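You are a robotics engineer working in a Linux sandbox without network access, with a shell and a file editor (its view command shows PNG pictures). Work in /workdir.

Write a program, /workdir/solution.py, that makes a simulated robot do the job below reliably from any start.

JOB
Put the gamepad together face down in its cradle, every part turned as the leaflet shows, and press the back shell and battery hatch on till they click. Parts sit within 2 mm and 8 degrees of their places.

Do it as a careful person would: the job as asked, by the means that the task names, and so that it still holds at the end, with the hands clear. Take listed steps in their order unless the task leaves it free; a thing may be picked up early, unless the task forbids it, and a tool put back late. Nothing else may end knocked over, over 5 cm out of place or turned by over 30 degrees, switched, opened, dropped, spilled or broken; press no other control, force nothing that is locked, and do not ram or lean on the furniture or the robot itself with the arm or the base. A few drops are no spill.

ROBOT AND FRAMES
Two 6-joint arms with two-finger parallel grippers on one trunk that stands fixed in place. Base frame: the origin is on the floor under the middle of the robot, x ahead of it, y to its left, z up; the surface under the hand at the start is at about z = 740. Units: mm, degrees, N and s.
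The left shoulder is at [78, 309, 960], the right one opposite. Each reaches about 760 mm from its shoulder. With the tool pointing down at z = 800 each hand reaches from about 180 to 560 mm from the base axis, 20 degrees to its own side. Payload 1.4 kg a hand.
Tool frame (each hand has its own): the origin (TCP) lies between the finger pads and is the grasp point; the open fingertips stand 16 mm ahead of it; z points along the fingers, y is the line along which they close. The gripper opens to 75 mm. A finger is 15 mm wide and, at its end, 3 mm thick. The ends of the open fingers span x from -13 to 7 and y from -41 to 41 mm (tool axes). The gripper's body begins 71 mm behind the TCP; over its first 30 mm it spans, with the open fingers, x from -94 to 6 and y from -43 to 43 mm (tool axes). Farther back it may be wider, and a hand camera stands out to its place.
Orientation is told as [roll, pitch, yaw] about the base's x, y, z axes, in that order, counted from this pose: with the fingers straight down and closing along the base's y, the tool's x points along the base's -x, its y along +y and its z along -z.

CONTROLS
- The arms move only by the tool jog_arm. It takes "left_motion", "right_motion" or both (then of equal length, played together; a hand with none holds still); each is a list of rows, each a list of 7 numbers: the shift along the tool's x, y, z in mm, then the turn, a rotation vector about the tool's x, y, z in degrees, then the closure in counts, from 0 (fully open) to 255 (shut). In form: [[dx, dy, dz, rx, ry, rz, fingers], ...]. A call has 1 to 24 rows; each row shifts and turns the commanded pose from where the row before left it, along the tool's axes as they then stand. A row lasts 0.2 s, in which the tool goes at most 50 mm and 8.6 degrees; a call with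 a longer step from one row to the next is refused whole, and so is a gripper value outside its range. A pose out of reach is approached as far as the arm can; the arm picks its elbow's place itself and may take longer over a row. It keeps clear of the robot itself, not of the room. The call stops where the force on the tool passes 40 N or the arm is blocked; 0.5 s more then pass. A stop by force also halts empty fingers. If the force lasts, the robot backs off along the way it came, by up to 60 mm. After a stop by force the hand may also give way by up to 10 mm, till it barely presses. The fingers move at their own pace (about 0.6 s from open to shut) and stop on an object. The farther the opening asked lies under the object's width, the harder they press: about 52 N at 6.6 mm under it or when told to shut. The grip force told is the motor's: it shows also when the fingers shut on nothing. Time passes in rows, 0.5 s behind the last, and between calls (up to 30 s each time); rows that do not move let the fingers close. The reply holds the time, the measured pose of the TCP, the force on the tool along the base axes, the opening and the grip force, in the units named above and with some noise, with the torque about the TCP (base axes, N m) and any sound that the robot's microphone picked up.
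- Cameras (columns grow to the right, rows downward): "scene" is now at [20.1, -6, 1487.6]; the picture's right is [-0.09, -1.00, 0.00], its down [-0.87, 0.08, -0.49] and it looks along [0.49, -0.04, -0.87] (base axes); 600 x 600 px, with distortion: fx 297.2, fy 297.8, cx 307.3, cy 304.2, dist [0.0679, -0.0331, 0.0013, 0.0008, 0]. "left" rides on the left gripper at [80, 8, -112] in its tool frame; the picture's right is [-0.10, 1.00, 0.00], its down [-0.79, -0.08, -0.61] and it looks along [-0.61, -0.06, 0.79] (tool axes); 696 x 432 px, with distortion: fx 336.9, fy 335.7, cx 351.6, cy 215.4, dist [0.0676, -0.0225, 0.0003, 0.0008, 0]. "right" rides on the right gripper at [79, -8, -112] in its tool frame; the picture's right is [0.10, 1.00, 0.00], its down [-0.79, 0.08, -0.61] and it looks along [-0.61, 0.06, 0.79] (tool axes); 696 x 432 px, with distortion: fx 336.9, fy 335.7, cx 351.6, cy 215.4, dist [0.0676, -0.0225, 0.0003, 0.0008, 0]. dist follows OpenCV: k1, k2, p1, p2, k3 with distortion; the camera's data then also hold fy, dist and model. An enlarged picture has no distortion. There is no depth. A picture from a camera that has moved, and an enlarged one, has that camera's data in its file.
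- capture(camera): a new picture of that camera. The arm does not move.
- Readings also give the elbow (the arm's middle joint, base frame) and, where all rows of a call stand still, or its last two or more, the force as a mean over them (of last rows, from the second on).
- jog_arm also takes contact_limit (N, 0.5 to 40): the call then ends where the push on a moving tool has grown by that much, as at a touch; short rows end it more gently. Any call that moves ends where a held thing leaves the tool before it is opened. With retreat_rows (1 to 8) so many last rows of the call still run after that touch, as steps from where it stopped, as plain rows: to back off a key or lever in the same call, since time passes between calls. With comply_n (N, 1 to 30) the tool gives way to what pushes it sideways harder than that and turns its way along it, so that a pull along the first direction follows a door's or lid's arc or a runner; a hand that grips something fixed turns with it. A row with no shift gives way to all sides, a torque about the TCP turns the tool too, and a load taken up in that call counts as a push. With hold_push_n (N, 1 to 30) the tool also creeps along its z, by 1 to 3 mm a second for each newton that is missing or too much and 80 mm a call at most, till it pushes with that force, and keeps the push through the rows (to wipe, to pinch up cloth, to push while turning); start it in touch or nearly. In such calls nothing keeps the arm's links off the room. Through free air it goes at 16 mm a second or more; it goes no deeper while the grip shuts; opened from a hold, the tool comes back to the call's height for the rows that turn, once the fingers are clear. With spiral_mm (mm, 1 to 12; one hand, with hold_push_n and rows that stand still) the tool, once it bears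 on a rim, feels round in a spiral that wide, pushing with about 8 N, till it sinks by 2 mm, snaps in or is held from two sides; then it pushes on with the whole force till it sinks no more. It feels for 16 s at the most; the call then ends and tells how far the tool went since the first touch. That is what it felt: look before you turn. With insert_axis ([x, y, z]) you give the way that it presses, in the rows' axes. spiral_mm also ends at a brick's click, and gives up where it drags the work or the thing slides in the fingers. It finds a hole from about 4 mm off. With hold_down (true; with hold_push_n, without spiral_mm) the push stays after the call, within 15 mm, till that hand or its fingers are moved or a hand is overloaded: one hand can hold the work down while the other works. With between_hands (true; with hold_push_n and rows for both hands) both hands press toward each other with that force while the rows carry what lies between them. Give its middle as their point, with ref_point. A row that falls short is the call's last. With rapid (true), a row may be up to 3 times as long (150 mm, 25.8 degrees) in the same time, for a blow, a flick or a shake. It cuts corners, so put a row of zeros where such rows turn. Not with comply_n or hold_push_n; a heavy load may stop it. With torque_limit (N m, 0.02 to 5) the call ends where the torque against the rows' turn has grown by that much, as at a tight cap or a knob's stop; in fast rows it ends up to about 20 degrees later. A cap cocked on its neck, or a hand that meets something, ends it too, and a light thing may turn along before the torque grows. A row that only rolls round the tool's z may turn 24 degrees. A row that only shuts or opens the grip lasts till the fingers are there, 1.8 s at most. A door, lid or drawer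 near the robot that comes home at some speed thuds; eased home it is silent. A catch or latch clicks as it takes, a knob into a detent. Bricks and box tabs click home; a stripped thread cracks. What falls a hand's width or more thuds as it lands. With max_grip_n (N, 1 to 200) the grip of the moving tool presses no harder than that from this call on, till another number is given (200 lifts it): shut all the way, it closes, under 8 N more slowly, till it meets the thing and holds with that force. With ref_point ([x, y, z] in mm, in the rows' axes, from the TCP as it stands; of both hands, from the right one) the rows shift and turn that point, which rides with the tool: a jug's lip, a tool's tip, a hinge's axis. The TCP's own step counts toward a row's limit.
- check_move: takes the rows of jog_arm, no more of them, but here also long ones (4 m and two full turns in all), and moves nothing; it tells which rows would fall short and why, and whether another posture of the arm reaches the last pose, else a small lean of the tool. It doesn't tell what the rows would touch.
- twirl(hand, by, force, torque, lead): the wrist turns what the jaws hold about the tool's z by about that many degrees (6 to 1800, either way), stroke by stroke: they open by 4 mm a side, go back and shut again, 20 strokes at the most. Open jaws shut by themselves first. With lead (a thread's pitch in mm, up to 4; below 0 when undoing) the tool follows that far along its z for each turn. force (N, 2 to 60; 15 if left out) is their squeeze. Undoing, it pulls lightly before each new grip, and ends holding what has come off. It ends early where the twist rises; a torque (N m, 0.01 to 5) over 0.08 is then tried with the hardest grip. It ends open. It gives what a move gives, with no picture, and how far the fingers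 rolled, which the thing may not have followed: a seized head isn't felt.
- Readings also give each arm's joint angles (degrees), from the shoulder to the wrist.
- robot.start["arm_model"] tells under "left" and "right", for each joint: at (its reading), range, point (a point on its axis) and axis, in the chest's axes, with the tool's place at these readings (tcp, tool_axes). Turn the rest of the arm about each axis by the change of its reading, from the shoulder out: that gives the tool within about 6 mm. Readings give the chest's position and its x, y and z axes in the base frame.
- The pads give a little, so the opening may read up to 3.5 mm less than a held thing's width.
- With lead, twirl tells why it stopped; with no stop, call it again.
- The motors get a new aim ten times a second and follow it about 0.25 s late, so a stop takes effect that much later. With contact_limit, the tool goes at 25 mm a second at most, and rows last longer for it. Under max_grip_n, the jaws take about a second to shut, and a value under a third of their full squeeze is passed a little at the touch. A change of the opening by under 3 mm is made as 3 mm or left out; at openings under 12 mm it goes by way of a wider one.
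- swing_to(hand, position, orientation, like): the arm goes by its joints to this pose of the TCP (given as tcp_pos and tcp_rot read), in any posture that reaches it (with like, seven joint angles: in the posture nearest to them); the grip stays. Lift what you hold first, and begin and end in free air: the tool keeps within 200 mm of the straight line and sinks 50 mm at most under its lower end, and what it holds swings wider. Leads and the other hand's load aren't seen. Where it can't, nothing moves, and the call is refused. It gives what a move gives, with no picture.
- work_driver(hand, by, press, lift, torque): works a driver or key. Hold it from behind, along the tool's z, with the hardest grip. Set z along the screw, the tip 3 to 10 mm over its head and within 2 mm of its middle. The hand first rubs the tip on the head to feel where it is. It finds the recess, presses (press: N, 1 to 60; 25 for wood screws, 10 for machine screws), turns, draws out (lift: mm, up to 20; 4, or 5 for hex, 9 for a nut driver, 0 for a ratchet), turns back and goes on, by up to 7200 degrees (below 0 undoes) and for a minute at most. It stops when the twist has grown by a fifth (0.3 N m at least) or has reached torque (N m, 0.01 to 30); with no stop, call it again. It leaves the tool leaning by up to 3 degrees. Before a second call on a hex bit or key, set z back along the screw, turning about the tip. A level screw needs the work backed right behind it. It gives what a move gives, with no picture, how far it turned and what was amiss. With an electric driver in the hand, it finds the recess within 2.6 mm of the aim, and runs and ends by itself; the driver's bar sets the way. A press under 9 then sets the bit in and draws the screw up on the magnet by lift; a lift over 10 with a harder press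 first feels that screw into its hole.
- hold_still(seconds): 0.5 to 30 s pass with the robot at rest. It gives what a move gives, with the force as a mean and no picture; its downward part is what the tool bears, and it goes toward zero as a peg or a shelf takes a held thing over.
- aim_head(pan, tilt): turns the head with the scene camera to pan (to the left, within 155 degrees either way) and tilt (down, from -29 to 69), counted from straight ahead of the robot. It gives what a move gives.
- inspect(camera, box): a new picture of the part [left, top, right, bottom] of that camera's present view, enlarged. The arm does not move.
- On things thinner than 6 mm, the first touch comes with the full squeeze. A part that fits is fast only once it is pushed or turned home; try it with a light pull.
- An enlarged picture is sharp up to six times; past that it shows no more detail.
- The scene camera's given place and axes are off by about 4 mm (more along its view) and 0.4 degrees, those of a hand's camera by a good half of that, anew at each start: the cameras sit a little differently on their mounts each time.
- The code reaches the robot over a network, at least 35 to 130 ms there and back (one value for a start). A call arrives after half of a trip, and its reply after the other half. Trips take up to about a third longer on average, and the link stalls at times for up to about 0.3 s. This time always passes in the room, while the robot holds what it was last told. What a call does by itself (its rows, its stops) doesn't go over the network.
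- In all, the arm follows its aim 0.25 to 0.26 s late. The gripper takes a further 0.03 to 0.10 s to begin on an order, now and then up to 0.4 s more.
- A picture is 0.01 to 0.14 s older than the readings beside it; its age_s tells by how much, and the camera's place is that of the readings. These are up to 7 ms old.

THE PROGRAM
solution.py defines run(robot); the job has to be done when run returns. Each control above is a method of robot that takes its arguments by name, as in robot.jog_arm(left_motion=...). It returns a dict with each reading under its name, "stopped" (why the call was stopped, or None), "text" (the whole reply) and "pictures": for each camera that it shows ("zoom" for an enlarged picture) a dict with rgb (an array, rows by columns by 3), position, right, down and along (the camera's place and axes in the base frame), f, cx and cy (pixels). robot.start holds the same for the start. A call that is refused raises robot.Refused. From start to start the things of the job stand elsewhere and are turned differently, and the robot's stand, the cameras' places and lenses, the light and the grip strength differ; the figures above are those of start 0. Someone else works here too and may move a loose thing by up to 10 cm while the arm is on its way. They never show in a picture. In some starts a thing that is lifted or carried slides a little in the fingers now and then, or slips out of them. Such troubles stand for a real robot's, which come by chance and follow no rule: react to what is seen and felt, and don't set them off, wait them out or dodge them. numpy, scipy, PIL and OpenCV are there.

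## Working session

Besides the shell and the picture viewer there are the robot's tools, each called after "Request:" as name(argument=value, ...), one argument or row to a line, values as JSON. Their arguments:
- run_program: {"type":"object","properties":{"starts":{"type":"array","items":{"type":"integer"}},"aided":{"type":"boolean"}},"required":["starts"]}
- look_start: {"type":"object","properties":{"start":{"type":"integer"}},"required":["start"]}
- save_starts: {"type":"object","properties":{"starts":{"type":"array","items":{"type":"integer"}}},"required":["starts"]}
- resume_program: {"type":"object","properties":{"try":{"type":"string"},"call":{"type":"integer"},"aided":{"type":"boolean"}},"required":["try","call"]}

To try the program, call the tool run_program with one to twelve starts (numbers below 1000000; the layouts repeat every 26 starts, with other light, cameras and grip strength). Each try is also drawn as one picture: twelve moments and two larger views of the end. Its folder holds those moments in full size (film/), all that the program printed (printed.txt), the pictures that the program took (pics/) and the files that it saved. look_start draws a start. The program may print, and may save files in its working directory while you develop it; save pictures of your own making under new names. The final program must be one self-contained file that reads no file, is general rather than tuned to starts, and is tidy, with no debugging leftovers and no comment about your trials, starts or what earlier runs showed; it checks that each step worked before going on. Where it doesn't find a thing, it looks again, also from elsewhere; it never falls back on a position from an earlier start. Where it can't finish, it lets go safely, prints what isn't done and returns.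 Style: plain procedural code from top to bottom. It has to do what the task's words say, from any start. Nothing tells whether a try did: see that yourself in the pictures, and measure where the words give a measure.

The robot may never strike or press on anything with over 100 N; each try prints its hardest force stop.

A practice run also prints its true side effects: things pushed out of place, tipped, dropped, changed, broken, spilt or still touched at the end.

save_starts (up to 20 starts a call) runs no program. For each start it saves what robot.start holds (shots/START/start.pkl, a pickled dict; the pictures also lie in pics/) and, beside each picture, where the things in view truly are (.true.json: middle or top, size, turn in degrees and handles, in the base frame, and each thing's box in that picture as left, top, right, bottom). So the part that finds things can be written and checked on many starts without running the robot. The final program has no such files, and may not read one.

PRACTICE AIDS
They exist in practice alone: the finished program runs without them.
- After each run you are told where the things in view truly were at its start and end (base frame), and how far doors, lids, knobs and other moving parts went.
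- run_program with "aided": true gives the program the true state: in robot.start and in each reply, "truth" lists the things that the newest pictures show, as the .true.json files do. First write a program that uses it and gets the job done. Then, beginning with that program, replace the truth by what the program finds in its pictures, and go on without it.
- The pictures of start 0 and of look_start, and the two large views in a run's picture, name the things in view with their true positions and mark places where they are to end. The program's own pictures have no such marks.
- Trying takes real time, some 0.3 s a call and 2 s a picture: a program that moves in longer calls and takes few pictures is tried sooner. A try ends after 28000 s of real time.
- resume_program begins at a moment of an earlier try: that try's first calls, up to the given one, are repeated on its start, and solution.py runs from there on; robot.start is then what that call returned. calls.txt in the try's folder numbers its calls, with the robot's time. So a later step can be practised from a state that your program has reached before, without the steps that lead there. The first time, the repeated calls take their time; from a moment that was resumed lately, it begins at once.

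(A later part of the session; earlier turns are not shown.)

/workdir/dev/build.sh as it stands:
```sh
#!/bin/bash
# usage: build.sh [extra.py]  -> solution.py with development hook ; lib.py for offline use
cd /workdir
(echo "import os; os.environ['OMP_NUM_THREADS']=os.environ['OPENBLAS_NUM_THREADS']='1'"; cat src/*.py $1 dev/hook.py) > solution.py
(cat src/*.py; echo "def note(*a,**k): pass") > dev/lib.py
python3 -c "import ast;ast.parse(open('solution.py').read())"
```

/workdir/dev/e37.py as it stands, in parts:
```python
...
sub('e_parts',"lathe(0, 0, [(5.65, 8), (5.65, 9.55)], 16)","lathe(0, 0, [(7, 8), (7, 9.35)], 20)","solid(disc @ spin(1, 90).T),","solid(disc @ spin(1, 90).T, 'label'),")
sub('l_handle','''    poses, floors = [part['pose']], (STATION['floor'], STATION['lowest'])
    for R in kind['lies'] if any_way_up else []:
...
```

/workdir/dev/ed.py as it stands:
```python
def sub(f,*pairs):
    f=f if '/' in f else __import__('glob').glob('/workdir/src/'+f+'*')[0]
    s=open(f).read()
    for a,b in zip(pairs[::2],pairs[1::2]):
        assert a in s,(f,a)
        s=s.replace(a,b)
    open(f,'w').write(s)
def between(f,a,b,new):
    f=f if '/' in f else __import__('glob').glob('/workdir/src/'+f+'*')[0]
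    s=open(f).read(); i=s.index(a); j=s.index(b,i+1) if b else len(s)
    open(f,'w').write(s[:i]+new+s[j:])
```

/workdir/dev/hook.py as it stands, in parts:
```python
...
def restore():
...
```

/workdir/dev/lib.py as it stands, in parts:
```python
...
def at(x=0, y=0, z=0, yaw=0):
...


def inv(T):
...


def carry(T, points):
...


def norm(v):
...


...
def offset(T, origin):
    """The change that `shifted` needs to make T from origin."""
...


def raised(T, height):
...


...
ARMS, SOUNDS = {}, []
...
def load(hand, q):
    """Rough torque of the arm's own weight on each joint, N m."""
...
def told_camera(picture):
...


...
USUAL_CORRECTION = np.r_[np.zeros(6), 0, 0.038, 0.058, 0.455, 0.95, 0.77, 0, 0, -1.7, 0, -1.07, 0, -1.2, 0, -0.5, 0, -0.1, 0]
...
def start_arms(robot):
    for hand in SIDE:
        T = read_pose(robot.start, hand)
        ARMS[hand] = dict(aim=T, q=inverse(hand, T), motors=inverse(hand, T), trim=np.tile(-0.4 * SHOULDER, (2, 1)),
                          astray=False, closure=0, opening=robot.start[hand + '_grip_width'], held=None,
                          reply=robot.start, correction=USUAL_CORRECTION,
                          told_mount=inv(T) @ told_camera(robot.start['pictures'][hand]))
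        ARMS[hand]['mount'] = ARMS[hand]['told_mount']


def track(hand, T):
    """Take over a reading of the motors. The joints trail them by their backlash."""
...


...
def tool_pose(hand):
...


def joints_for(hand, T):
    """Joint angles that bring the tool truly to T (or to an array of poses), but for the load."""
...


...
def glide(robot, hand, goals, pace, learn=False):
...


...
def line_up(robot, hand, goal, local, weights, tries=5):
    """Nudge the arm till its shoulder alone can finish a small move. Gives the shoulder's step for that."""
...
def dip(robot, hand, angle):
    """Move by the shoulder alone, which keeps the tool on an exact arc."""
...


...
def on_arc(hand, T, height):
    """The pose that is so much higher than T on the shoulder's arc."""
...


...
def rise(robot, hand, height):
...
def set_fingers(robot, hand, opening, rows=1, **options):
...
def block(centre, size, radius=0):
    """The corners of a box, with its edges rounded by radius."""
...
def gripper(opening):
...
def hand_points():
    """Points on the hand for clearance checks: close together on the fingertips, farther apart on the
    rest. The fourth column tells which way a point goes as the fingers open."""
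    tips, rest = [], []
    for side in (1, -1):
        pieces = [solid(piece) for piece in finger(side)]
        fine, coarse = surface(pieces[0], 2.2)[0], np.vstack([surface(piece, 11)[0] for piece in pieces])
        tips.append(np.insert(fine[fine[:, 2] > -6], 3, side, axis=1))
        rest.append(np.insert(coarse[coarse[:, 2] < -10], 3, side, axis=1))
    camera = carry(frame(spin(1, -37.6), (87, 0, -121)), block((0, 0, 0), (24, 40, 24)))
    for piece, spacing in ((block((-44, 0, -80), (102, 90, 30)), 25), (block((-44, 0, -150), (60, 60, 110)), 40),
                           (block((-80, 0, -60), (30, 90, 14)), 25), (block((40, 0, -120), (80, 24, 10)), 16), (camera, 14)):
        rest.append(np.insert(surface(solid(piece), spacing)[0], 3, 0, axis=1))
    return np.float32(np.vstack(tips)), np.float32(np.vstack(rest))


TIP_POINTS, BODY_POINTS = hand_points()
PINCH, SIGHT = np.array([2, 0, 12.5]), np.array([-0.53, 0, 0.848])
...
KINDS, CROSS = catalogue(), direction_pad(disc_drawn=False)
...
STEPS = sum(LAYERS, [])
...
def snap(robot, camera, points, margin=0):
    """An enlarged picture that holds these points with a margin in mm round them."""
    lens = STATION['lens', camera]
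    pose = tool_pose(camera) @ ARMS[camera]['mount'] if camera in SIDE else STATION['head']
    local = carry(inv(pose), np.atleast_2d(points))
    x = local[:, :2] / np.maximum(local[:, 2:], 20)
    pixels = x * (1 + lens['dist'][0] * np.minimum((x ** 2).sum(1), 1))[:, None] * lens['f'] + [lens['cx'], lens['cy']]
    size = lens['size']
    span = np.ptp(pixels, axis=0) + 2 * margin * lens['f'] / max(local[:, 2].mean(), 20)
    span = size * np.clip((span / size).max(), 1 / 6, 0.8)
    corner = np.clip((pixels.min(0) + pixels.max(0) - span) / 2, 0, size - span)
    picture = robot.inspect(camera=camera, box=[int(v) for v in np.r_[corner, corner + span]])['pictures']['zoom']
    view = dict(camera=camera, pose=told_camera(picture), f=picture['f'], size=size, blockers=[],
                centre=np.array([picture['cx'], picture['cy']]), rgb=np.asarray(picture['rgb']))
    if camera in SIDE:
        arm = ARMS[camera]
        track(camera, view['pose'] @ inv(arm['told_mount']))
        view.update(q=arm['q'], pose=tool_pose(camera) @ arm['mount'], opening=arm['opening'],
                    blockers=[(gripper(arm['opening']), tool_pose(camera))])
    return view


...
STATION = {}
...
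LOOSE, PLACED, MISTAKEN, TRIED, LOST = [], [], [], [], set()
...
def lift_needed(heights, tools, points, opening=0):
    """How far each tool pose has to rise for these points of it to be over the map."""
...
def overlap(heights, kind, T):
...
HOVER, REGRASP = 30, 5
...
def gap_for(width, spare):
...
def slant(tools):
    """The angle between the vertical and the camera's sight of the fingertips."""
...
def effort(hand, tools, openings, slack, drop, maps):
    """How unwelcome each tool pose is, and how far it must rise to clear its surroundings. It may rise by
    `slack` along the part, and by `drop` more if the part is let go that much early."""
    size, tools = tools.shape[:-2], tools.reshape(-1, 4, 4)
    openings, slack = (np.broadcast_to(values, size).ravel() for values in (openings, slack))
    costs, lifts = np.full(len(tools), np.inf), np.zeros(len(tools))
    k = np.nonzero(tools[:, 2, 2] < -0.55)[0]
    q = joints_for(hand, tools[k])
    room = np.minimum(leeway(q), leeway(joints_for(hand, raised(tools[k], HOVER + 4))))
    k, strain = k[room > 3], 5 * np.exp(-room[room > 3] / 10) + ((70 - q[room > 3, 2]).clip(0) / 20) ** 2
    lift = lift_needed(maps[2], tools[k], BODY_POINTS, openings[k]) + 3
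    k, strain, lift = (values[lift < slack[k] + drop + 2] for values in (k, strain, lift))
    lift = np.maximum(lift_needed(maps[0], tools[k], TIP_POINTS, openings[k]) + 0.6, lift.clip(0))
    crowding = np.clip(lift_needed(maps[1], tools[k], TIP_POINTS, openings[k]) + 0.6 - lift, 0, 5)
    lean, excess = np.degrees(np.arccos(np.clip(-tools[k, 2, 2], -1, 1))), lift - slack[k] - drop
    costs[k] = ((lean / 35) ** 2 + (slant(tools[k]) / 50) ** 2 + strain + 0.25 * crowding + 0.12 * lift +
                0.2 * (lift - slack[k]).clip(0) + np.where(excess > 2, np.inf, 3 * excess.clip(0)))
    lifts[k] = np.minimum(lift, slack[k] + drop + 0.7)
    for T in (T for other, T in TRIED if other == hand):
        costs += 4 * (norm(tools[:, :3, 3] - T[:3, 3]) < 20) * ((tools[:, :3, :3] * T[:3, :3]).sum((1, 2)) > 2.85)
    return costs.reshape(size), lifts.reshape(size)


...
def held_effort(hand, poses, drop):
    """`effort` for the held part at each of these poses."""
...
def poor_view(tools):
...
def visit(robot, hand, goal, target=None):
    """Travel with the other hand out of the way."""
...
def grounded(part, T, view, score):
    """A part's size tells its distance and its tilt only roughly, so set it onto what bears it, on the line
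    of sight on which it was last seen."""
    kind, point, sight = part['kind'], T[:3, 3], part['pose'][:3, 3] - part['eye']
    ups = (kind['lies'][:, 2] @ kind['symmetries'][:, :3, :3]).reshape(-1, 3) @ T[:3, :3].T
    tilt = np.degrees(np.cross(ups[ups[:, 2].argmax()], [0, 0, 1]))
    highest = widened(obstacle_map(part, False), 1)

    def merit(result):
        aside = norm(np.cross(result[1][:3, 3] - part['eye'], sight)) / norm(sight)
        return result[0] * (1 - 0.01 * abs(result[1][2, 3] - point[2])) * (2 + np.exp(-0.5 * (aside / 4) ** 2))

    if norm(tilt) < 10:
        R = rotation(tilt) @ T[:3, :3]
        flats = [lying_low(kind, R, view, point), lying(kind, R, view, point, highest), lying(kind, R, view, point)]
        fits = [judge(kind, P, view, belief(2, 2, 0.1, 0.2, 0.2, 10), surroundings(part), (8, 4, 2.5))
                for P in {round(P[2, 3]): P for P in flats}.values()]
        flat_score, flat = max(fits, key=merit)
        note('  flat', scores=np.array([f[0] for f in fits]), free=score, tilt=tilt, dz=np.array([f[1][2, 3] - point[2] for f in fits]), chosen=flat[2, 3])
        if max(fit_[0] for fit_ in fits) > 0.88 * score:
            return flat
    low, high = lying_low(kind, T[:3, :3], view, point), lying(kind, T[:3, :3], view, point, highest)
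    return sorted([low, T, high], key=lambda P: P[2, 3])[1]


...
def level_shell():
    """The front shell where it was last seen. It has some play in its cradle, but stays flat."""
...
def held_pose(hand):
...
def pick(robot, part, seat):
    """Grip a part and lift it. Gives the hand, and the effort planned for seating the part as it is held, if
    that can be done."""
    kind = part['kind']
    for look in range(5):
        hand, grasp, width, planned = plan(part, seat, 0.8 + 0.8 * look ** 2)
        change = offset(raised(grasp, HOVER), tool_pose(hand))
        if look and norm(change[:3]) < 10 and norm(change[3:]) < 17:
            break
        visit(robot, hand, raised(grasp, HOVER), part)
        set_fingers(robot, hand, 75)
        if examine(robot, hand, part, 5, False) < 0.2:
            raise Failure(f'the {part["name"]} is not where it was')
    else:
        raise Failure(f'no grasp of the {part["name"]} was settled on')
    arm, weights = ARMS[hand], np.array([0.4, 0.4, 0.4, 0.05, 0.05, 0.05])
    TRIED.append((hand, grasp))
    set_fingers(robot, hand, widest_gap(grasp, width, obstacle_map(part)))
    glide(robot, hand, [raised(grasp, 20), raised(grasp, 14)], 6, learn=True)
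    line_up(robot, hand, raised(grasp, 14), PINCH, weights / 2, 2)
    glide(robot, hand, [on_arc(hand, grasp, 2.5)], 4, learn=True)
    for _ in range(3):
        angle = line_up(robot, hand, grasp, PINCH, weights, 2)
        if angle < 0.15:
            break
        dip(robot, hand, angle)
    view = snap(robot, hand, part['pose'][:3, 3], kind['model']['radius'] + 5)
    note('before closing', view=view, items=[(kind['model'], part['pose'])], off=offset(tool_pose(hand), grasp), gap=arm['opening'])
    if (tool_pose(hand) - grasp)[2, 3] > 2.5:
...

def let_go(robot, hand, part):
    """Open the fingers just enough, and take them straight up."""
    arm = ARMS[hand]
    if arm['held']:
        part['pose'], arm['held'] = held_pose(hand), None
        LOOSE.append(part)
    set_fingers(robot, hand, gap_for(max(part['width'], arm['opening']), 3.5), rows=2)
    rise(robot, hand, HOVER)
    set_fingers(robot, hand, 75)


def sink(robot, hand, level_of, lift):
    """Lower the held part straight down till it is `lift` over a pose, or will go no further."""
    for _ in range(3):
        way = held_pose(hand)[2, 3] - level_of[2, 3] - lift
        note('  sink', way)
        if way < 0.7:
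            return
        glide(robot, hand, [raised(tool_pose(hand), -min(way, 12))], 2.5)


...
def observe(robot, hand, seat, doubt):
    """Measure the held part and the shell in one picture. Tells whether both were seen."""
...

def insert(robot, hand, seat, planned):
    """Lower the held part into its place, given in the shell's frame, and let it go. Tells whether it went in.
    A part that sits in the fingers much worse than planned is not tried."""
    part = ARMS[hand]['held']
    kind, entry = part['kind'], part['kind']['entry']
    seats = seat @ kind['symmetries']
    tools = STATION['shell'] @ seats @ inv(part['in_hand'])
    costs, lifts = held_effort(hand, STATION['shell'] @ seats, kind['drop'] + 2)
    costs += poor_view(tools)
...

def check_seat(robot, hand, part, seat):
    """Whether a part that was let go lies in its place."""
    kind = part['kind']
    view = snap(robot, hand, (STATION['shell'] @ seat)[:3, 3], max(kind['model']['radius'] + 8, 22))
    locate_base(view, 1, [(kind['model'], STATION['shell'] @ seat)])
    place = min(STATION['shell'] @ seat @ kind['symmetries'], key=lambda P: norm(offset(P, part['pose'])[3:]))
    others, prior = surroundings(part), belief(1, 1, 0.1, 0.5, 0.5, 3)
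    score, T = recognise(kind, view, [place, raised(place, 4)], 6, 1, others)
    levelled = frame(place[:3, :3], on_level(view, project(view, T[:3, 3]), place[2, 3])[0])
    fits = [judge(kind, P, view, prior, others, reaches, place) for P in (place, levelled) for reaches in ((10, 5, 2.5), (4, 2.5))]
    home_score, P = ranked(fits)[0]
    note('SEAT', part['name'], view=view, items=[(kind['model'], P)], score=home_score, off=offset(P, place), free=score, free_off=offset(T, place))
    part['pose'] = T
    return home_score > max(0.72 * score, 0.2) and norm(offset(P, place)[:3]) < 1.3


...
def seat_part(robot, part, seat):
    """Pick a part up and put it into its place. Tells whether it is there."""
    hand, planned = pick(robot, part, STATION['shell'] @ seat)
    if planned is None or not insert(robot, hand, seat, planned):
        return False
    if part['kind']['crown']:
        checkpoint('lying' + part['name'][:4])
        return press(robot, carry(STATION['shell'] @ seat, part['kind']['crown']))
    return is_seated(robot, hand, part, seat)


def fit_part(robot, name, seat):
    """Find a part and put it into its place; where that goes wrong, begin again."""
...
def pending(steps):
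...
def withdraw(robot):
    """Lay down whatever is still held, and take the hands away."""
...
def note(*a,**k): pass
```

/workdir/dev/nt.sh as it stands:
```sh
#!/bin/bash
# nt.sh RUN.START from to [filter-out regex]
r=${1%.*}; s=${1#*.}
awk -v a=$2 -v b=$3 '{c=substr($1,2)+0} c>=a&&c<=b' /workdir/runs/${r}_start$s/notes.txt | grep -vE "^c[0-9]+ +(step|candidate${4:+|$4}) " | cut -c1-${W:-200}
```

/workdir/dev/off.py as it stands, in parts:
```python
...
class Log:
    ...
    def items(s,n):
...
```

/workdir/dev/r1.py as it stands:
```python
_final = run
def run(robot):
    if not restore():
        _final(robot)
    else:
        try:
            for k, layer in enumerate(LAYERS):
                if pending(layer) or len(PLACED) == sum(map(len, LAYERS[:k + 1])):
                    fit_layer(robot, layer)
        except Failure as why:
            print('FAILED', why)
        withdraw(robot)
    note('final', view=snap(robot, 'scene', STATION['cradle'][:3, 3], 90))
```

```bash
cd /workdir; cat src/i_find.py
```

```text
# ---------------------------------------------------------------- finding parts

def balance(view):
    """Learn a camera's colour cast from the mat."""
    grid = np.mgrid[-105:170:5, -330:330:5].reshape(2, -1).T
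    pixels = project(view, carry(STATION['cradle'], level(grid, MAT - PLATE)))
    colours = sample(smooth(view), pixels[((pixels > 0) & (pixels < view['size'])).all(1)])[:, 0]
    colours = colours[colours[:, 1] > 1.15 * colours[:, 0]]
    lit = colours[colours[:, 1] >= np.percentile(colours[:, 1], 40)]
    STATION['gain', view['camera']] = np.float32(COLOURS['mat'] / np.median(lit, axis=0))


def likeness(camera, colours, wanted):
    """How well colours in a picture agree with a wanted one (0 to 1), allowing for shade and gloss."""
    wanted = np.log(np.float32(wanted) + 12)
    difference = np.log(colours * STATION['gain', camera] + 12) - wanted
    shade, vividness = difference.mean(-1, keepdims=True), norm(wanted - wanted.mean(-1, keepdims=True))
    hue = norm(difference - shade) / (0.09 + 0.25 * vividness)
    return np.exp(-0.5 * (hue ** 2 + (shade[..., 0] / 0.55) ** 2))


def colour_match(kind, T, view, others=()):
    """How well the picture has a part's colours where the part would show them."""
    sight = carry(inv(T), view['pose'][:3, 3]) - kind['skin']
    facing = (kind['normals'] * sight).sum(1) / norm(sight)
    weights = np.maximum(facing - 0.25, 0) * (0.3 + np.maximum(kind['normals'] @ T[2, :3], 0)) * kind['tints'].any(1)
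    seen = np.nonzero(weights)[0]
    seen = seen[in_sight(kind['model'], T, view, kind['skin'][seen], others)]
    if len(seen) < 3:
        return 0
    colours = sample(smooth(view), project(view, carry(T, kind['skin'][seen])))[:, 0]
    tint = np.unique(kind['tints'][seen].sum(1), return_inverse=True)[1]
    weights = weights[seen] / np.sqrt(np.bincount(tint, weights[seen]))[tint]
    return np.average(likeness(view['camera'], colours, kind['tints'][seen]), weights=weights)


def reduced(view, factor):
    if ('reduced', factor) not in view:
        rgb = cv2.resize(view['rgb'], None, fx=1 / factor, fy=1 / factor, interpolation=cv2.INTER_AREA)
        view['reduced', factor] = dict(camera=view['camera'], rgb=rgb, f=view['f'] / factor, size=np.array(rgb.shape[1::-1]),
                                       centre=(view['centre'] + 0.5) / factor - 0.5)
    view['reduced', factor].update(pose=view['pose'], blockers=view['blockers'])
    return view['reduced', factor]


def reduction(model, scale):
    """How far a picture can be reduced for a rough search."""
    return max(1, round(scale * (model['radius'] / 10) ** 0.6 / 2.4))


def pixels_per_mm(view, point):
    return view['f'] / ((point - view['pose'][:3, 3]) @ view['pose'][:3, 2])


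def lying(kind, R, view, point, floor=None, guess=MAT):
    """The pose, on the line of sight to a point, at which a part turned by R lies on the ground."""
    pixel, skin, floor = project(view, point), kind['skin'] @ R.T, STATION['floor'] if floor is None else floor
    point = on_level(view, pixel, guess - skin[:, 2].min())[0]
    for _ in range(2):
        point = on_level(view, pixel, (height_at(floor, skin + point) - skin[:, 2]).max())[0]
    return frame(R, point)


def lying_low(kind, R, view, point):
    """Like `lying`, on the lowest ground that is close to the line of sight."""
    return min((lying(kind, R, view, point, STATION['lowest'], guess) for guess in (MAT, TABLE)), key=lambda T: T[2, 3])


def ranked(pairs):
    return sorted(pairs, key=lambda pair: -pair[0])


def usualness(kind, T):
    """Most parts lie the right way up, and few of the others lean."""
    upright = (T[2, :3] @ kind['symmetries'][:, :3, 2].T).max()
    resting = (T[2, :3] @ kind['symmetries'][:, :3, :3] @ kind['lies'][:, 2].T).max()
    return 1 if upright > 0.985 else 0.9 if resting > 0.985 else 0.82


def judge(kind, T, view, prior, others=(), reaches=(4, 2.5), expected=None):
    """Fit a part in one picture and score the result by its edges and colours."""
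    T, support, _ = fit(kind['model'], T, [view], prior, others, reaches, expected, gap=3)
    return support * (0.25 + 0.75 * np.sqrt(colour_match(kind, T, view, others))), T


def recognise(kind, view, poses, reach, doubt, others=()):
    """Try poses up to `reach` mm from where a part is thought to be, and lean the best ones. Gives a
    score and a pose."""
    model, scale = kind['model'], pixels_per_mm(view, poses[0][:3, 3])
    factor = reduction(model, scale)
    small, tilt_doubt = reduced(view, factor), min(scale / 2, 6)
    prior = belief(doubt, doubt, doubt, tilt_doubt, tilt_doubt, 20)

    def judged(results, view, *reaches):
        results = [judge(kind, T, view, prior, others, *reaches) for _, T in results]
        return ranked((score * usualness(kind, T), T) for score, T in results)

    def best_of(poses, reach, count):
        rests = {}
        for start in poses:
            T, votes = slide(model, start, small, reach, others, 1 + (scale / factor > 1.7))
            sight = T[:3, 3] - view['pose'][:3, 3]
            T = at(*sight * (start[2, 3] - T[2, 3]) / min(sight[2], -0.3 * norm(sight))) @ T
            rests.setdefault((*T[2, :3].round(), T[2, 3] // 5), []).append((votes * usualness(kind, T), T))
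        slid = [(votes * (0.3 + colour_match(kind, T, small, others)), T)
                for rest in rests.values() for votes, T in ranked(rest)[:4]]
        return judged(ranked(slid)[:count], small)

    results = best_of(poses, reach, 6)
    if results[0][0] > 0.2:
        leans = np.vstack([level(circle(0, 0, 14, 6), 0), level(circle(0, 0, 28, 6), 0), [(0, 0, 6), (0, 0, -6)]])
        results += best_of([shifted(T, np.r_[0, 0, 0, lean]) for _, T in results[:2] for lean in leans], 3, 3)
    return judged(ranked(results)[:3], view, (2 * factor + 1, factor + 2, 2.5)[factor == 1:])[0]


def silhouettes(view, bodies):
    mask = np.zeros(view['rgb'].shape[:2], np.uint8)
    for model, T in bodies:
        for piece in model['solids']:
            corners = np.int32(project(view, carry(T, piece['points'])).clip(-3000, 3000))
            cv2.fillConvexPoly(mask, cv2.convexHull(corners), 1)
    return mask


def evenly_lit(view, kind, known):
    """A picture with the broad shadows on the mat and the table taken out, for a part much smaller than they."""
    if kind['model']['radius'] > 20:
        return view
    red, green, _ = np.moveaxis(smooth(view) * STATION['gain', view['camera']], 2, 0)
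    light = np.maximum(green / np.where(green > 1.15 * red, COLOURS['mat'][1], COLOURS['white'][1]), silhouettes(view, known))
    light = cv2.medianBlur(np.uint8(100 * light.clip(0.3, 1)), 2 * int(30 * ground_scale(view)) + 1)
    plain = {key: view[key] for key in ('camera', 'pose', 'f', 'size', 'centre', 'blockers')}
    return dict(plain, rgb=view['rgb'] * np.float32(100 / light[..., None]))


def ground_scale(view):
    """Pixels per mm on the mat in the middle of a picture."""
    return pixels_per_mm(view, on_level(view, view['size'] / 2, MAT)[0])


def candidates(kind, views, known):
    """Places where the pictures show a new patch of a part's colour and size, the likeliest first."""
    found, radius = [], min(kind['model']['radius'], 40)
    for view in views:
        small = reduced(view, 2)
        scale, new = ground_scale(small), 1 - widened(silhouettes(small, known + view['blockers']), 2)
        like = likeness(view['camera'], smooth(small), COLOURS[kind['colour']]) * new
        inner, outer = (cv2.GaussianBlur(like, (0, 0), k * radius * scale) for k in (0.35, 1.1))
        edges = edge_map(small, 1) * new[..., None]
        edges = cv2.GaussianBlur(np.dstack([edges, norm(edges)]), (0, 0), 0.6 * radius * scale)
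        response = (inner - 0.5 * outer) * np.minimum((edges[..., 2] - norm(edges[..., :2])) * radius * scale / 1.5, 1)
        peaks = (response == widened(response, int(radius * scale))) & (response > 0.01)
        pixels = np.argwhere(peaks)[:, ::-1]
        if len(pixels):
            around = np.vstack([(0, 0), circle(0, 0, (1.15 * kind['model']['radius'] + 3) * scale, 10)])
            blurred = cv2.GaussianBlur(smooth(small), (0, 0), 0.15 * radius * scale)
            colours = np.log(sample(blurred, pixels[:, None] + around) + 12)
            standing_out = np.sort(norm(colours[:, 1:] - colours[:, :1]), axis=1)[:, 2]
            found += zip(response[peaks] * np.clip(standing_out / 0.2, 0.2, 1), on_level(small, pixels, MAT + 10))
    places = []
    for _, point in ranked(found):
        x, y, _ = carry(inv(STATION['cradle']), point)
        if -205 < x < 262 and -440 < y < 345 and all(norm(point - other) > radius for other in places):
            places.append(point)
    return places


def overlap(heights, kind, T):
    return np.mean(height_at(heights, carry(T, kind['skin'])) > 0)


def credit(name, T, in_cradle):
    """How far to believe in a loose part at a pose: not where a placed one is, and in the cradle only if it
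    may have fallen there."""
    kind = KINDS[name]
    for other in PLACED:
        nearest = 10 if other['name'] == name else 5 * (kind['model']['radius'] < 20)
        if norm(T[:3, 3] - (STATION['shell'] @ other['pose'])[:3, 3]) < nearest:
            return 0
    return 1 if in_cradle else 1 - overlap(STATION['cradle area'], kind, T) ** 2


def missing(name, parts=()):
    """How many more parts of a kind are needed than there are in place or in a list."""
    return sum(step == name for step, _ in STEPS) - sum(part['name'] == name for part in [*PLACED, *parts])


def work_place():
    """Points all over the mat and the table round it."""
    return carry(STATION['cradle'], level(list(itertools.product((-80, 140), (240, 40, -160, -340))), 0))


def head_views(robot):
    for hand in SIDE:
        park(robot, hand)
    return [snap(robot, 'scene', point) for point in work_place()]


def survey(robot, views, names, in_cradle=False):
    """Find the loose parts of these kinds anew in pictures of the work place."""
    LOOSE[:] = [part for part in LOOSE if part['name'] not in names]
    claimed, seen = STATION['fixed'] * (STATION['fixed'] > PLATE + 20), []
    for part in LOOSE:
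        stamp(claimed, part['kind']['model']['solids'], part['pose'])
    known = [(part['kind']['model'], part['pose']) for part in LOOSE] + [(TRUNK, at())]
    known += [(gripper(75), tool_pose(hand)) for hand in SIDE] * (views[0]['camera'] == 'scene')
    known += [(CRADLE, STATION['cradle'])] * (not in_cradle)
    for name in [name for name in KINDS if name in names]:
        kind, radius = KINDS[name], KINDS[name]['model']['radius']
        known += [(kind['model'], STATION['shell'] @ part['pose']) for part in PLACED if part['name'] == name]
        sure, tiles = 0.56 if radius < 30 else 0.43, [evenly_lit(view, kind, known) for view in views]
        mistaken = [place for other, place in MISTAKEN if other == name]
        for point in candidates(kind, tiles, known)[:12 + len(mistaken)]:
            if missing(name, LOOSE + [part for part in seen if part['score'] > sure]) <= 0:
                break
            view = min(tiles, key=lambda v: abs(project(v, point) / v['size'] - 0.5).max())
            room = (view['size'] / 2 - abs(project(view, point) - view['size'] / 2)).min() / pixels_per_mm(view, point)
            if view['camera'] == 'scene' and (radius > 50 or room < 1.2 * radius):
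                view = evenly_lit(snap(robot, 'scene', point, 1.6 * radius), kind, known)
            poses = [lying(kind, R, view, point) for R in kind['lies']]
            score, T = recognise(kind, view, poses, min(radius * 0.7, 14) + radius ** 2 / 130, 2)
            T = lying(kind, T[:3, :3], view, T[:3, 3])
            score *= credit(name, T, in_cradle) * 0.6 ** sum(norm(T[:3, 3] - place) < radius for place in mistaken)
            note('candidate', name, view=view, items=[(kind['model'], T)], score=score, T=T, colour=colour_match(kind, T, view))
            if not any(part['score'] > score and norm(T[:3, 3] - part['pose'][:3, 3]) < radius / 2 for part in seen):
                seen = [part for part in seen if part['name'] != name or norm(T[:3, 3] - part['pose'][:3, 3]) > radius / 2]
                seen.append(dict(name=name, kind=kind, pose=T, score=score, eye=view['pose'][:3, 3], handled=False, misses=0))
        known += [(kind['model'], part['pose']) for part in seen if part['name'] == name and part['score'] > sure]
    for part in sorted(seen, key=lambda p: -p['score']):
        if missing(part['name'], LOOSE) > 0 and part['score'] * (1 - overlap(claimed, part['kind'], part['pose'])) > 0.2:
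            LOOSE.append(part)
            stamp(claimed, part['kind']['model']['solids'], part['pose'])
```

```bash
cd /workdir; rm -rf src_036; cp -r src src_036; cd dev; cat > e38.py <<'EOF'
from ed import *
# A
sub('b_arm', """                          reply=robot.start, correction=USUAL_CORRECTION,
                          told_mount=inv(T) @ told_camera(robot.start['pictures'][hand]))
        ARMS[hand]['mount'] = ARMS[hand]['told_mount']
""", """                          reply=robot.start, correction=USUAL_CORRECTION,
                          mount=inv(T) @ told_camera(robot.start['pictures'][hand]))
""")
sub('f_vision', """        track(camera, view['pose'] @ inv(arm['told_mount']))
        view.update(q=arm['q'], pose=tool_pose(camera) @ arm['mount'], opening=arm['opening'],
                    blockers=[(gripper(arm['opening']), tool_pose(camera))])
""", """        view.update(q=arm['q'], pose=pose, opening=arm['opening'], blockers=[(gripper(arm['opening']), tool_pose(camera))])
""")
# B
sub('d1_hand', """    for piece, spacing in ((block((-44, 0, -80), (102, 90, 30)), 25), (block((-44, 0, -150), (60, 60, 110)), 40),
                           (block((-80, 0, -60), (30, 90, 14)), 25), (block((40, 0, -120), (80, 24, 10)), 16), (camera, 14)):
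""", """    for piece, spacing in ((block((-44, 0, -80), (102, 90, 30)), 25), (block((-44, 0, -102.5), (102, 128, 45)), 25),
                           (block((-44, 0, -150), (60, 60, 110)), 40), (block((-80, 0, -60), (30, 90, 14)), 25),
                           (block((40, 0, -120), (80, 24, 10)), 16), (camera, 14)):
""")
# C
sub('l_handle', """        visit(robot, hand, raised(grasp, HOVER), part)
        set_fingers(robot, hand, 75)
""", """        TRIED.append((hand, grasp))
        visit(robot, hand, raised(grasp, HOVER), part)
        TRIED.pop()
        set_fingers(robot, hand, 75)
""")
# E
sub('j_plan', """    lean, excess = np.degrees""", """    sides = [lift_needed(maps[0], tools[k], TIP_POINTS[TIP_POINTS[:, 3] == side], openings[k] + 4) for side in (1, -1)]
    wedging = np.clip(np.minimum(*sides) - lift, 0, 4)
    lean, excess = np.degrees""", "strain + 0.25 * crowding + 0.12 * lift +", "strain + 0.25 * crowding + wedging + 0.12 * lift +")
# F
between('l_handle', "def let_go(", "def sink(", '''def let_go(robot, hand, part):
    """Open the fingers just enough, and take them straight up. If they cannot open then, they are wedged in
    something that has come up with them: set that back, and leave it with a narrower gap."""
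    arm, low = ARMS[hand], tool_pose(hand)
    if arm['held']:
        part['pose'], arm['held'] = held_pose(hand), None
        LOOSE.append(part)
    gap = gap_for(max(part['width'], arm['opening']), 3.5)
    for narrower in (0, 3.1):
        if narrower:
            note('WEDGED')
            glide(robot, hand, [low], 4)
        set_fingers(robot, hand, gap - narrower, rows=3)
        rise(robot, hand, HOVER)
        set_fingers(robot, hand, 75)
        if arm['opening'] > 65:
            return


''')
# D
between('l_handle', "def insert(", "def check_seat(", '''def has_slid(part, in_hand, shift, turn):
    change = offset(part['in_hand'], in_hand)
    return norm(change[:3]) > shift or norm(change[3:]) > turn


def approach(robot, hand, seat, planned):
    """Bring the held part over its place, turned the way that suits the hand best. Gives that place and how
    far over it the part has to be let go, or None if the part sits in the fingers much worse than planned."""
    part = ARMS[hand]['held']
    kind, seats = part['kind'], seat @ part['kind']['symmetries']
    for _ in range(3):
        STATION['shell'], in_hand = level_shell(), part['in_hand']
        tools = STATION['shell'] @ seats @ inv(in_hand)
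        costs, lifts = held_effort(hand, STATION['shell'] @ seats, kind['drop'] + 2)
        costs += poor_view(tools)
        k = costs.argmin()
        note('insert', part['name'], cost=costs[k], lift=lifts[k], q=joints_for(hand, tools[k]), slant=slant(tools[k]))
        TRIED.extend((hand, T) for T in (tools if np.isinf(costs[k]) else [tools[k]]))
        if costs[k] > planned + 6:
            break
        visit(robot, hand, raised(tools[k], kind['entry'] + 12))
        if not observe(robot, hand, seats[k], 2):
            break
        if not has_slid(part, in_hand, 2, 6):
            return seats[k], lifts[k]
        TRIED.pop()
    return None


def insert(robot, hand, seat, lift):
    """Lower the held part into its place, given in the shell's frame, and let it go. Tells whether it went in."""
    part = ARMS[hand]['held']
    kind, entry, in_hand = part['kind'], part['kind']['entry'], part['in_hand']
    ahead, lever = tool_pose(hand)[:2, :3] @ SIGHT, np.radians(kind['lever'])
    weights = np.array([1, 1, 1, 0.1 + lever / 3, 0.1 + lever / 3, 0.02 + lever])
    tip = inv(seat)[:3, :3] @ [0, 0, kind['skin'][:, 2].min()]
    asides = np.array([(0, 0), (0, 0), (1.2, 0), (-1.2, 0), (0, 1), (0, -1)]) @ [ahead, ahead[::-1] * [-1, 1]] / norm(ahead)

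    def goal(height):
        return at(*aside, height) @ STATION['shell'] @ seat @ inv(part['in_hand'])

    for attempt, aside in enumerate(asides):
        glide(robot, hand, [goal(entry + 8), on_arc(hand, goal(entry), 4.5)], 4, learn=True)
        for _ in range(2):
            observe(robot, hand, seat, 0.7)
            if has_slid(part, in_hand, 3.5, 12):
                return False
            angle = line_up(robot, hand, goal(entry), carry(part['in_hand'], tip), weights)
        dip(robot, hand, angle + 0.2)
        note('dipped', offset(held_pose(hand), STATION['shell'] @ seat))
        sink(robot, hand, STATION['shell'] @ seat, lift)
        observe(robot, hand, seat, 0.7)
        *beside, height = (held_pose(hand) - STATION['shell'] @ seat)[:3, 3]
        if height < max(lift + 1.5, entry - 3, kind['proud'] + 1) and norm(beside) < 1.5 + 0.4 * attempt:
            let_go(robot, hand, part)
            return True
        note('BLOCKED', beside=norm(beside), height=height)
        rise(robot, hand, 10)
        if height > max(entry, lift) + 3.5:
            break
    return False


''')
sub('l_handle', """    if planned is None or not insert(robot, hand, seat, planned):
        return False
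""", """    place = planned and approach(robot, hand, seat, planned)
    if not place or not insert(robot, hand, *place):
        return False
""")
# G
sub('l_handle', """    of sight on which it was last seen.\"\"\"
    kind, point, sight = part['kind'], T[:3, 3], part['pose'][:3, 3] - part['eye']
""", """    of sight on which it was last seen. A large part on the shell may rest at any height.\"\"\"
    kind, point, sight = part['kind'], T[:3, 3], part['pose'][:3, 3] - part['eye']
    if kind['model']['radius'] > 40 and overlap(STATION['cradle area'], kind, T) > 0.7:
        return T
""")
EOF
python3 e38.py; cd ..; dev/build.sh dev/r1.py; python3 - <<'EOF'
import sys; sys.path.insert(0,'dev')
from lib import *
for n,k in KINDS.items(): print(n, round(k['model']['radius'],1))
print(len(BODY_POINTS), len(TIP_POINTS))
EOF
cat dev/mo.py; cat dev/ck.py | head -40; cat dev/resume.sh
```

```text
back shell 101.1
circuit board 67.8
hatch 37.5
large pad 25.5
small pad 24.1
cell 25.4
direction pad 16.7
shoulder button 15.5
motor 16.7
menu button 10.6
yellow button 9.3
green button 9.3
red button 9.3
purple button 9.3
white button 9.3
866 502
from off import *
r,s=sys.argv[1].split('.'); L=Log(f'{r}_start{s}'); L.restore()
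for m in L.d['moves']:
    if int(sys.argv[2])<=m['call']<=int(sys.argv[3]):
        h=m['hand']; T=corrected(h,m['q'],ARMS[h]['correction'])
        print(m['call'],h,len(m['aims']),'open',m['opening'],'p',T[:3,3].round(1),'F',np.round(m['force']))
from off import *
import lib
def load_ck(run,name):
    r,s=run.split('.'); d=pickle.load(open(f'/workdir/runs/{r}_start{s}/ck_{name}.pkl','rb')); full=lambda p: p and dict(p,kind=KINDS[p['name']])
    for h,a in d['arms'].items(): ARMS[h]=dict(a,held=full(a['held']))
    STATION.update(d['station']); map_station(); LOOSE[:]=map(full,d['loose']); PLACED[:]=map(full,d['placed']); TRIED.clear()
def why(part,hand,spare=3.5):
    kind=part['kind']; maps=clearance_maps(obstacle_map(part)); tools=part['pose']@kind['grasps']; op=gap_for(kind['width'],spare)
    down=tools[:,2,2]<-0.55; q=joints_for(hand,tools); room=np.minimum(leeway(q),leeway(joints_for(hand,raised(tools,HOVER+4))))
    k=np.nonzero(down&(room>3))[0]; print(hand,'down',down.sum(),'reach',len(k))
    b=lift_needed(maps[2],tools[k],BODY_POINTS,op[k])+3; t=lift_needed(maps[0],tools[k],TIP_POINTS,op[k])+0.6
    for i in np.argsort(np.maximum(b,t))[:8]: print('  w',kind['width'][k[i]],'z',tools[k[i],:3,2],'y',tools[k[i],:3,1],'body',b[i].round(1),'tip',t[i].round(1),'room',room[k[i]].round())
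def shown(part,r=90):
    h=obstacle_map(part); x,y=np.int32(part['pose'][:2,3]); a=h[x-r:x+r,y+750-r:y+750+r][::-1,::-1]
    cv2.imwrite('/workdir/pics/m.png',cv2.resize(cv2.applyColorMap(np.uint8(np.clip((a-738)*5,0,255)),cv2.COLORMAP_TURBO),None,fx=3,fy=3,interpolation=cv2.INTER_NEAREST))
#!/bin/bash
# usage: resume.sh extra.py run_dir checkpoint -> solution.py that goes on from that checkpoint
cd /workdir; dev/build.sh $1
python3 - $2 $3 <<'E'
import sys,pickle,base64,glob
f=f'runs/{sys.argv[1]}/ck_{sys.argv[2]}.pkl'; b=open(f,'rb').read()
open('solution.py','a').write(f"RESUME = {base64.b64encode(b)!r}\n"); print(f,'call',pickle.loads(b)['call'])
E
```

```bash
cd /workdir/dev; cat > j7.py <<'EOF'
import pickle,glob,numpy as np,sys
for d in sorted(glob.glob('/workdir/runs/03[46]_start*')):
    L=pickle.load(open(d+'/log.pkl','rb')); M=L['moves']; out=[]
    last={}
    for m in M:
        h=m['hand']
        if len(m['aims'])==1 and h in last and m['opening']>last[h]+0.5 and m['opening']>last[h] and m['opening']<70 and last[h]>0:
            out.append((m['call'],round(last[h]),round(m['opening'])))
        last[h]=m['opening']
    print(d[-11:],out)
EOF
python3 j7.py; W=200 ./nt.sh 036.23 185 215 'step|base' | head -50
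```

```text
/034_start1 []
/034_start3 []
/034_start5 []
/034_start8 []
036_start13 []
036_start14 []
036_start15 []
036_start16 []
036_start17 []
036_start18 []
036_start19 []
036_start20 []
036_start21 []
036_start22 []
036_start23 [(202, 16, 17)]
036_start24 []
c185 held #65 score=0.60 off=[0.04 0.01 -0.06 0.04 0.14 0.02] free=0.62 slid=[-0.42 -0.09 1.51 -0.04 2.3 -0.11]
c185 observed [-0.58 1.05 7.79 -0.1 -0.04 0.04]
c191 held #66 score=0.62 off=[0.03 0.02 -0.06 0.01 0.01 0.01] free=0.62 slid=[0.32 0.07 -0.47 0.01 0.67 0.03]
c191 observed [0.18 1.3 5.12 -0.58 -0.82 0.28]
c197 dipped [-0.58 1.17 5.85 -0.68 -1.06 0.99]
c197   sink 1.54
c198   sink -0.15
c199 held #67 score=0.60 off=[0.03 0.03 -0.03 -0.02 0.12 -0.01] free=0.63 slid=[1.09 0.15 0.36 0.12 7.05 0.06]
c199 observed [-0.18 1.32 5.01 -0.57 -1.23 0.58]
c203 SEAT red button #68 score=0.32 off=[1.44 1.21 0 -0.04 0.03 -0.03] free=0.33 free_off=[2 1.3 3.96 3.55 -3.34 -4.03]
c206 SEAT red button #69 score=0.09 off=[-5.08 -5 0.01 0.05 -0.08 0.02] free=0.12 free_off=[-5.74 -4.23 4.2 -3.93 6.8 2.74]
c206 NOT DONE
c209   tumbled score=0.12 other=0.13
c209 examine red button #70 score=0.12 off=[7.52 3.53 3.54 0.07 -5.93 -136.98] T=[478.64 106.96 766.83 3.31 -3.92 1.09] up=[0.07 0.06 1]
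c212   tumbled score=0.09 other=0.09
c212 examine red button #71 score=0.09 off=[4.22 7.5 3.54 54.93 170.27 0.3] T=[475.34 110.92 766.83 -172.49 -9.55 2.42] up=[-0.02 -0.13 -0.99]
```

```bash
cd /workdir; cat > dev/r3.py <<'EOF'
def run(robot):
    restore()
    try:
        name, seat = pending(STEPS)[0]
        fit_part(robot, name, seat)
    except Failure as why:
        print('FAILED', why)
    withdraw(robot)
    note('final', view=snap(robot, 'scene', STATION['cradle'][:3, 3], 90))
EOF
grep -n "STEP\|TROUBLE" runs/036_start14/notes.txt | head -30; dev/resume.sh dev/r3.py 036_start23 2
```

```text
64:c59 STEP yellow button
107:c93 STEP green button
147:c126 STEP red button
152:c130 TROUBLE the arm was stopped
160:c141 TROUBLE the arm was stopped
166:c149 TROUBLE the arm was stopped
172:c159 TROUBLE the arm was stopped
177:c167 TROUBLE the arm was stopped
182:c175 TROUBLE the arm was stopped
190:c186 TROUBLE the arm was stopped
195:c194 TROUBLE the arm was stopped
201:c204 TROUBLE the arm was stopped
206:c212 TROUBLE the arm was stopped
211:c220 TROUBLE the arm was stopped
219:c231 TROUBLE the arm was stopped
224:c239 TROUBLE the arm was stopped
runs/036_start23/ck_2.pkl call 121
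```

Request:
resume_program(
  try="runs/036_start23",
  call=121,
)

```text
start 23: the program ran to its end; ended at 252 s after 34 calls; force stops 0; side effects: none; picture: runs/038_start23/film.png
truly, at the start (base frame, mm): pad button middle [414.0, 361.0, 757.0], turned 100.0 degrees; pad button middle [651.0, 220.0, 757.0], turned -33.0 degrees; pad button middle [526.0, 2.0, 757.0], turned -177.0 degrees; home button middle [628.0, 352.0, 757.0], turned 164.0 degrees; menu button middle [370.0, 222.0, 754.0], turned -89.0 degrees; large contact pad middle [550.0, 295.0, 759.0], turned -82.0 degrees; rumble motor middle [460.0, -262.0, 758.0], turned -26.0 degrees; menu button middle [639.0, 136.0, 757.0], turned -176.0 degrees; large contact pad middle [550.0, 225.0, 759.0], turned -102.0 degrees; shoulder button middle [548.0, -91.0, 756.0], turned -128.0 degrees; rumble motor middle [397.0, -114.0, 758.0], turned -105.0 degrees; direction pad middle [493.0, 305.0, 757.0], turned -75.0 degrees; small contact pad middle [615.0, 265.0, 759.0], turned -98.0 degrees; gamepad circuit board middle [600.0, 35.0, 760.0], turned -86.0 degrees; penlight cell middle [542.0, 143.0, 757.0], turned 126.0 degrees; penlight cell middle [604.0, -87.0, 757.0], turned 121.0 degrees
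truly, at the end (base frame, mm): pad button middle [473.0, 129.0, 759.0], turned 88.0 degrees; pad button middle [473.0, 104.0, 759.0], turned 6.0 degrees; pad button middle [526.0, 2.0, 757.0], turned -177.0 degrees; home button middle [628.0, 352.0, 757.0], turned 164.0 degrees; pad button middle [485.0, 116.0, 759.0], turned -136.0 degrees; menu button middle [370.0, 222.0, 754.0], turned -89.0 degrees; large contact pad middle [550.0, 295.0, 759.0], turned -82.0 degrees; shoulder button middle [521.0, 358.0, 756.0], turned -85.0 degrees; rumble motor middle [460.0, -262.0, 758.0], turned -26.0 degrees; menu button middle [639.0, 136.0, 757.0], turned -176.0 degrees; large contact pad middle [550.0, 225.0, 759.0], turned -102.0 degrees; shoulder button middle [548.0, -91.0, 756.0], turned -128.0 degrees; rumble motor middle [397.0, -114.0, 758.0], turned -105.0 degrees; direction pad middle [493.0, 305.0, 757.0], turned -75.0 degrees; small contact pad middle [615.0, 265.0, 759.0], turned -98.0 degrees; gamepad circuit board middle [600.0, 35.0, 760.0], turned -86.0 degrees
real 261 cpu 7
```

```bash
cd /workdir; cut -c1-190 runs/038_start23/notes.txt | grep -v "step\|base" | head -40; dev/resume.sh dev/r3.py 036_start14 2
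```

```text
c123   flat scores=[0.38 0.62] free=0.64 tilt=[0.03 -1.33 0] dz=[-10.55 -0.55] chosen=757.06
c123 examine red button #0 score=0.64 off=[0.15 -1.73 -0.01 0.21 -0.01 -14.23] T=[657.41 222.69 757.06 -0 0 -3.34] up=[-0 -0 1]
c123 plan red button left True cost=10.96 pick=6.88 lift=2.38 width=13.20 q=[-8.23 72.31 39.57 41.54 87.92 -5.15] lean=[-25 -0]
c126   flat scores=[0.22 0.63] free=0.65 tilt=[0 -1.21 0] dz=[-10.36 -0.35] chosen=757.06
c126 examine red button #1 score=0.65 off=[1.31 0.35 -0 -0 0 -0.85] T=[658.71 223.04 757.06 -0.01 0 -4.19] up=[-0 -0 1]
c126 plan red button left True cost=11.53 pick=7.45 lift=2.38 width=13.20 q=[-8.12 72.88 38.43 42.08 88.32 -4.27] lean=[-25 -0.01]
c132 before closing #2 off=[-0.99 -0.1 -2.95 0.22 0.26 -0.55] gap=24.90
c133 closed 12.30 13.20 force=10.80
c135 held #3 score=0.17 off=[-0.96 -0.48 -0.86 0.03 0.35 0] free=0.36 slid=[2.99 0.39 2.96 -1.12 0.25 0.67]
c135 SLID
c135 insert red button cost=3.78 lift=0.00 q=[-29.81 42.61 94.24 27.11 69.82 -57.78] slant=56.99
c137 held #4 score=0.35 off=[-0.04 -0.03 0.11 -0.11 -0.24 0.06] free=0.26 slid=[-2.69 0.59 -4.13 -0.02 15.14 -0.24]
c137 observed [2.15 -2.77 22.07 -0.01 -0.59 0.14]
c139 held #5 score=0.36 off=[-0.02 0.01 0.1 -0.11 -0.06 0.06] free=0.38 slid=[-0.15 -0.01 0.3 -0.83 0.15 0.41]
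c139 observed [0.37 -0.53 11.46 -0.35 0.13 -0.03]
c144 held #6 score=0.37 off=[-0.03 0.02 0.11 -0.16 -0.15 0.08] free=0.38 slid=[-0.25 -0.01 0.45 -0.74 -0.34 0.39]
c144 observed [2.22 -1.07 11.82 -0.7 -0.52 1.47]
c145 dipped [0.21 0.12 6.18 -0.4 -0.01 1.47]
c145   sink 6.18
c146   sink 4.33
c147   sink 3.93
c149 held #7 score=0.27 off=[-0.4 -0.07 -0.02 -0.04 0.62 0.02] free=0.28 slid=[-0.15 -0.04 -0.38 -0.28 1.61 0.15]
c149 observed [-0.28 0.08 0.39 -0.83 0.61 1.61]
c153 SEAT red button #8 score=0.64 off=[0.38 0.36 0 0.02 0.02 -0.05] free=0.64 free_off=[0.29 0.41 0.05 0.95 0.77 5.11]
c153 SEATED
c155 final #9
runs/036_start14/ck_2.pkl call 126
```

Request:
resume_program(
  try="runs/036_start14",
  call=126,
)

```text
start 14: the program ran to its end; ended at 696 s after 316 calls; force stops 0; side effects: none; picture: runs/039_start14/film.png
truly, at the start (base frame, mm): pad button middle [246.0, 75.0, 747.0], turned -106.0 degrees; pad button middle [226.0, 217.0, 747.0], turned -118.0 degrees; home button middle [356.0, 197.0, 757.0], turned -160.0 degrees; pad button middle [444.0, -34.0, 757.0], turned -108.0 degrees; menu button middle [566.0, 93.0, 747.0], turned -163.0 degrees; large contact pad middle [450.0, 145.0, 759.0], turned -82.0 degrees; shoulder button middle [392.0, 34.0, 756.0], turned 14.0 degrees; rumble motor middle [370.0, -417.0, 758.0], turned 111.0 degrees; menu button middle [538.0, 162.0, 757.0], turned 142.0 degrees; large contact pad middle [450.0, 75.0, 759.0], turned -102.0 degrees; shoulder button middle [432.0, -141.0, 756.0], turned 165.0 degrees; rumble motor middle [289.0, -220.0, 758.0], turned 45.0 degrees; direction pad middle [508.0, -4.0, 757.0], turned 76.0 degrees; small contact pad middle [515.0, 115.0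, 759.0], turned -98.0 degrees; gamepad circuit board middle [500.0, -115.0, 760.0], turned -86.0 degrees; penlight cell middle [354.0, -264.0, 759.0], turned -62.0 degrees
truly, at the end (base frame, mm): pad button middle [372.0, -21.0, 759.0], turned 101.0 degrees; pad button middle [373.0, -47.0, 759.0], turned -66.0 degrees; home button middle [356.0, 197.0, 757.0], turned -160.0 degrees; pad button middle [386.0, -34.0, 759.0], turned -26.0 degrees; menu button middle [566.0, 93.0, 747.0], turned -163.0 degrees; large contact pad middle [450.0, 145.0, 759.0], turned -82.0 degrees; shoulder button middle [392.0, 34.0, 756.0], turned 13.0 degrees; rumble motor middle [370.0, -417.0, 758.0], turned 111.0 degrees; large contact pad middle [450.0, 75.0, 759.0], turned -102.0 degrees; shoulder button middle [433.0, -141.0, 756.0], turned 165.0 degrees; rumble motor middle [290.0, -221.0, 758.0], turned 45.0 degrees; direction pad middle [508.0, -4.0, 757.0], turned 75.0 degrees; small contact pad middle [515.0, 115.0, 759.0], turned -98.0 degrees; gamepad circuit board middle [500.0, -115.0, 760.0], turned -86.0 degrees; penlight cell middle [354.0, -265.0, 759.0], turned -63.0 degrees; penlight cell middle [392.0, -230.0, 758.0], turned 90.0 degrees
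real 927 cpu 36
```

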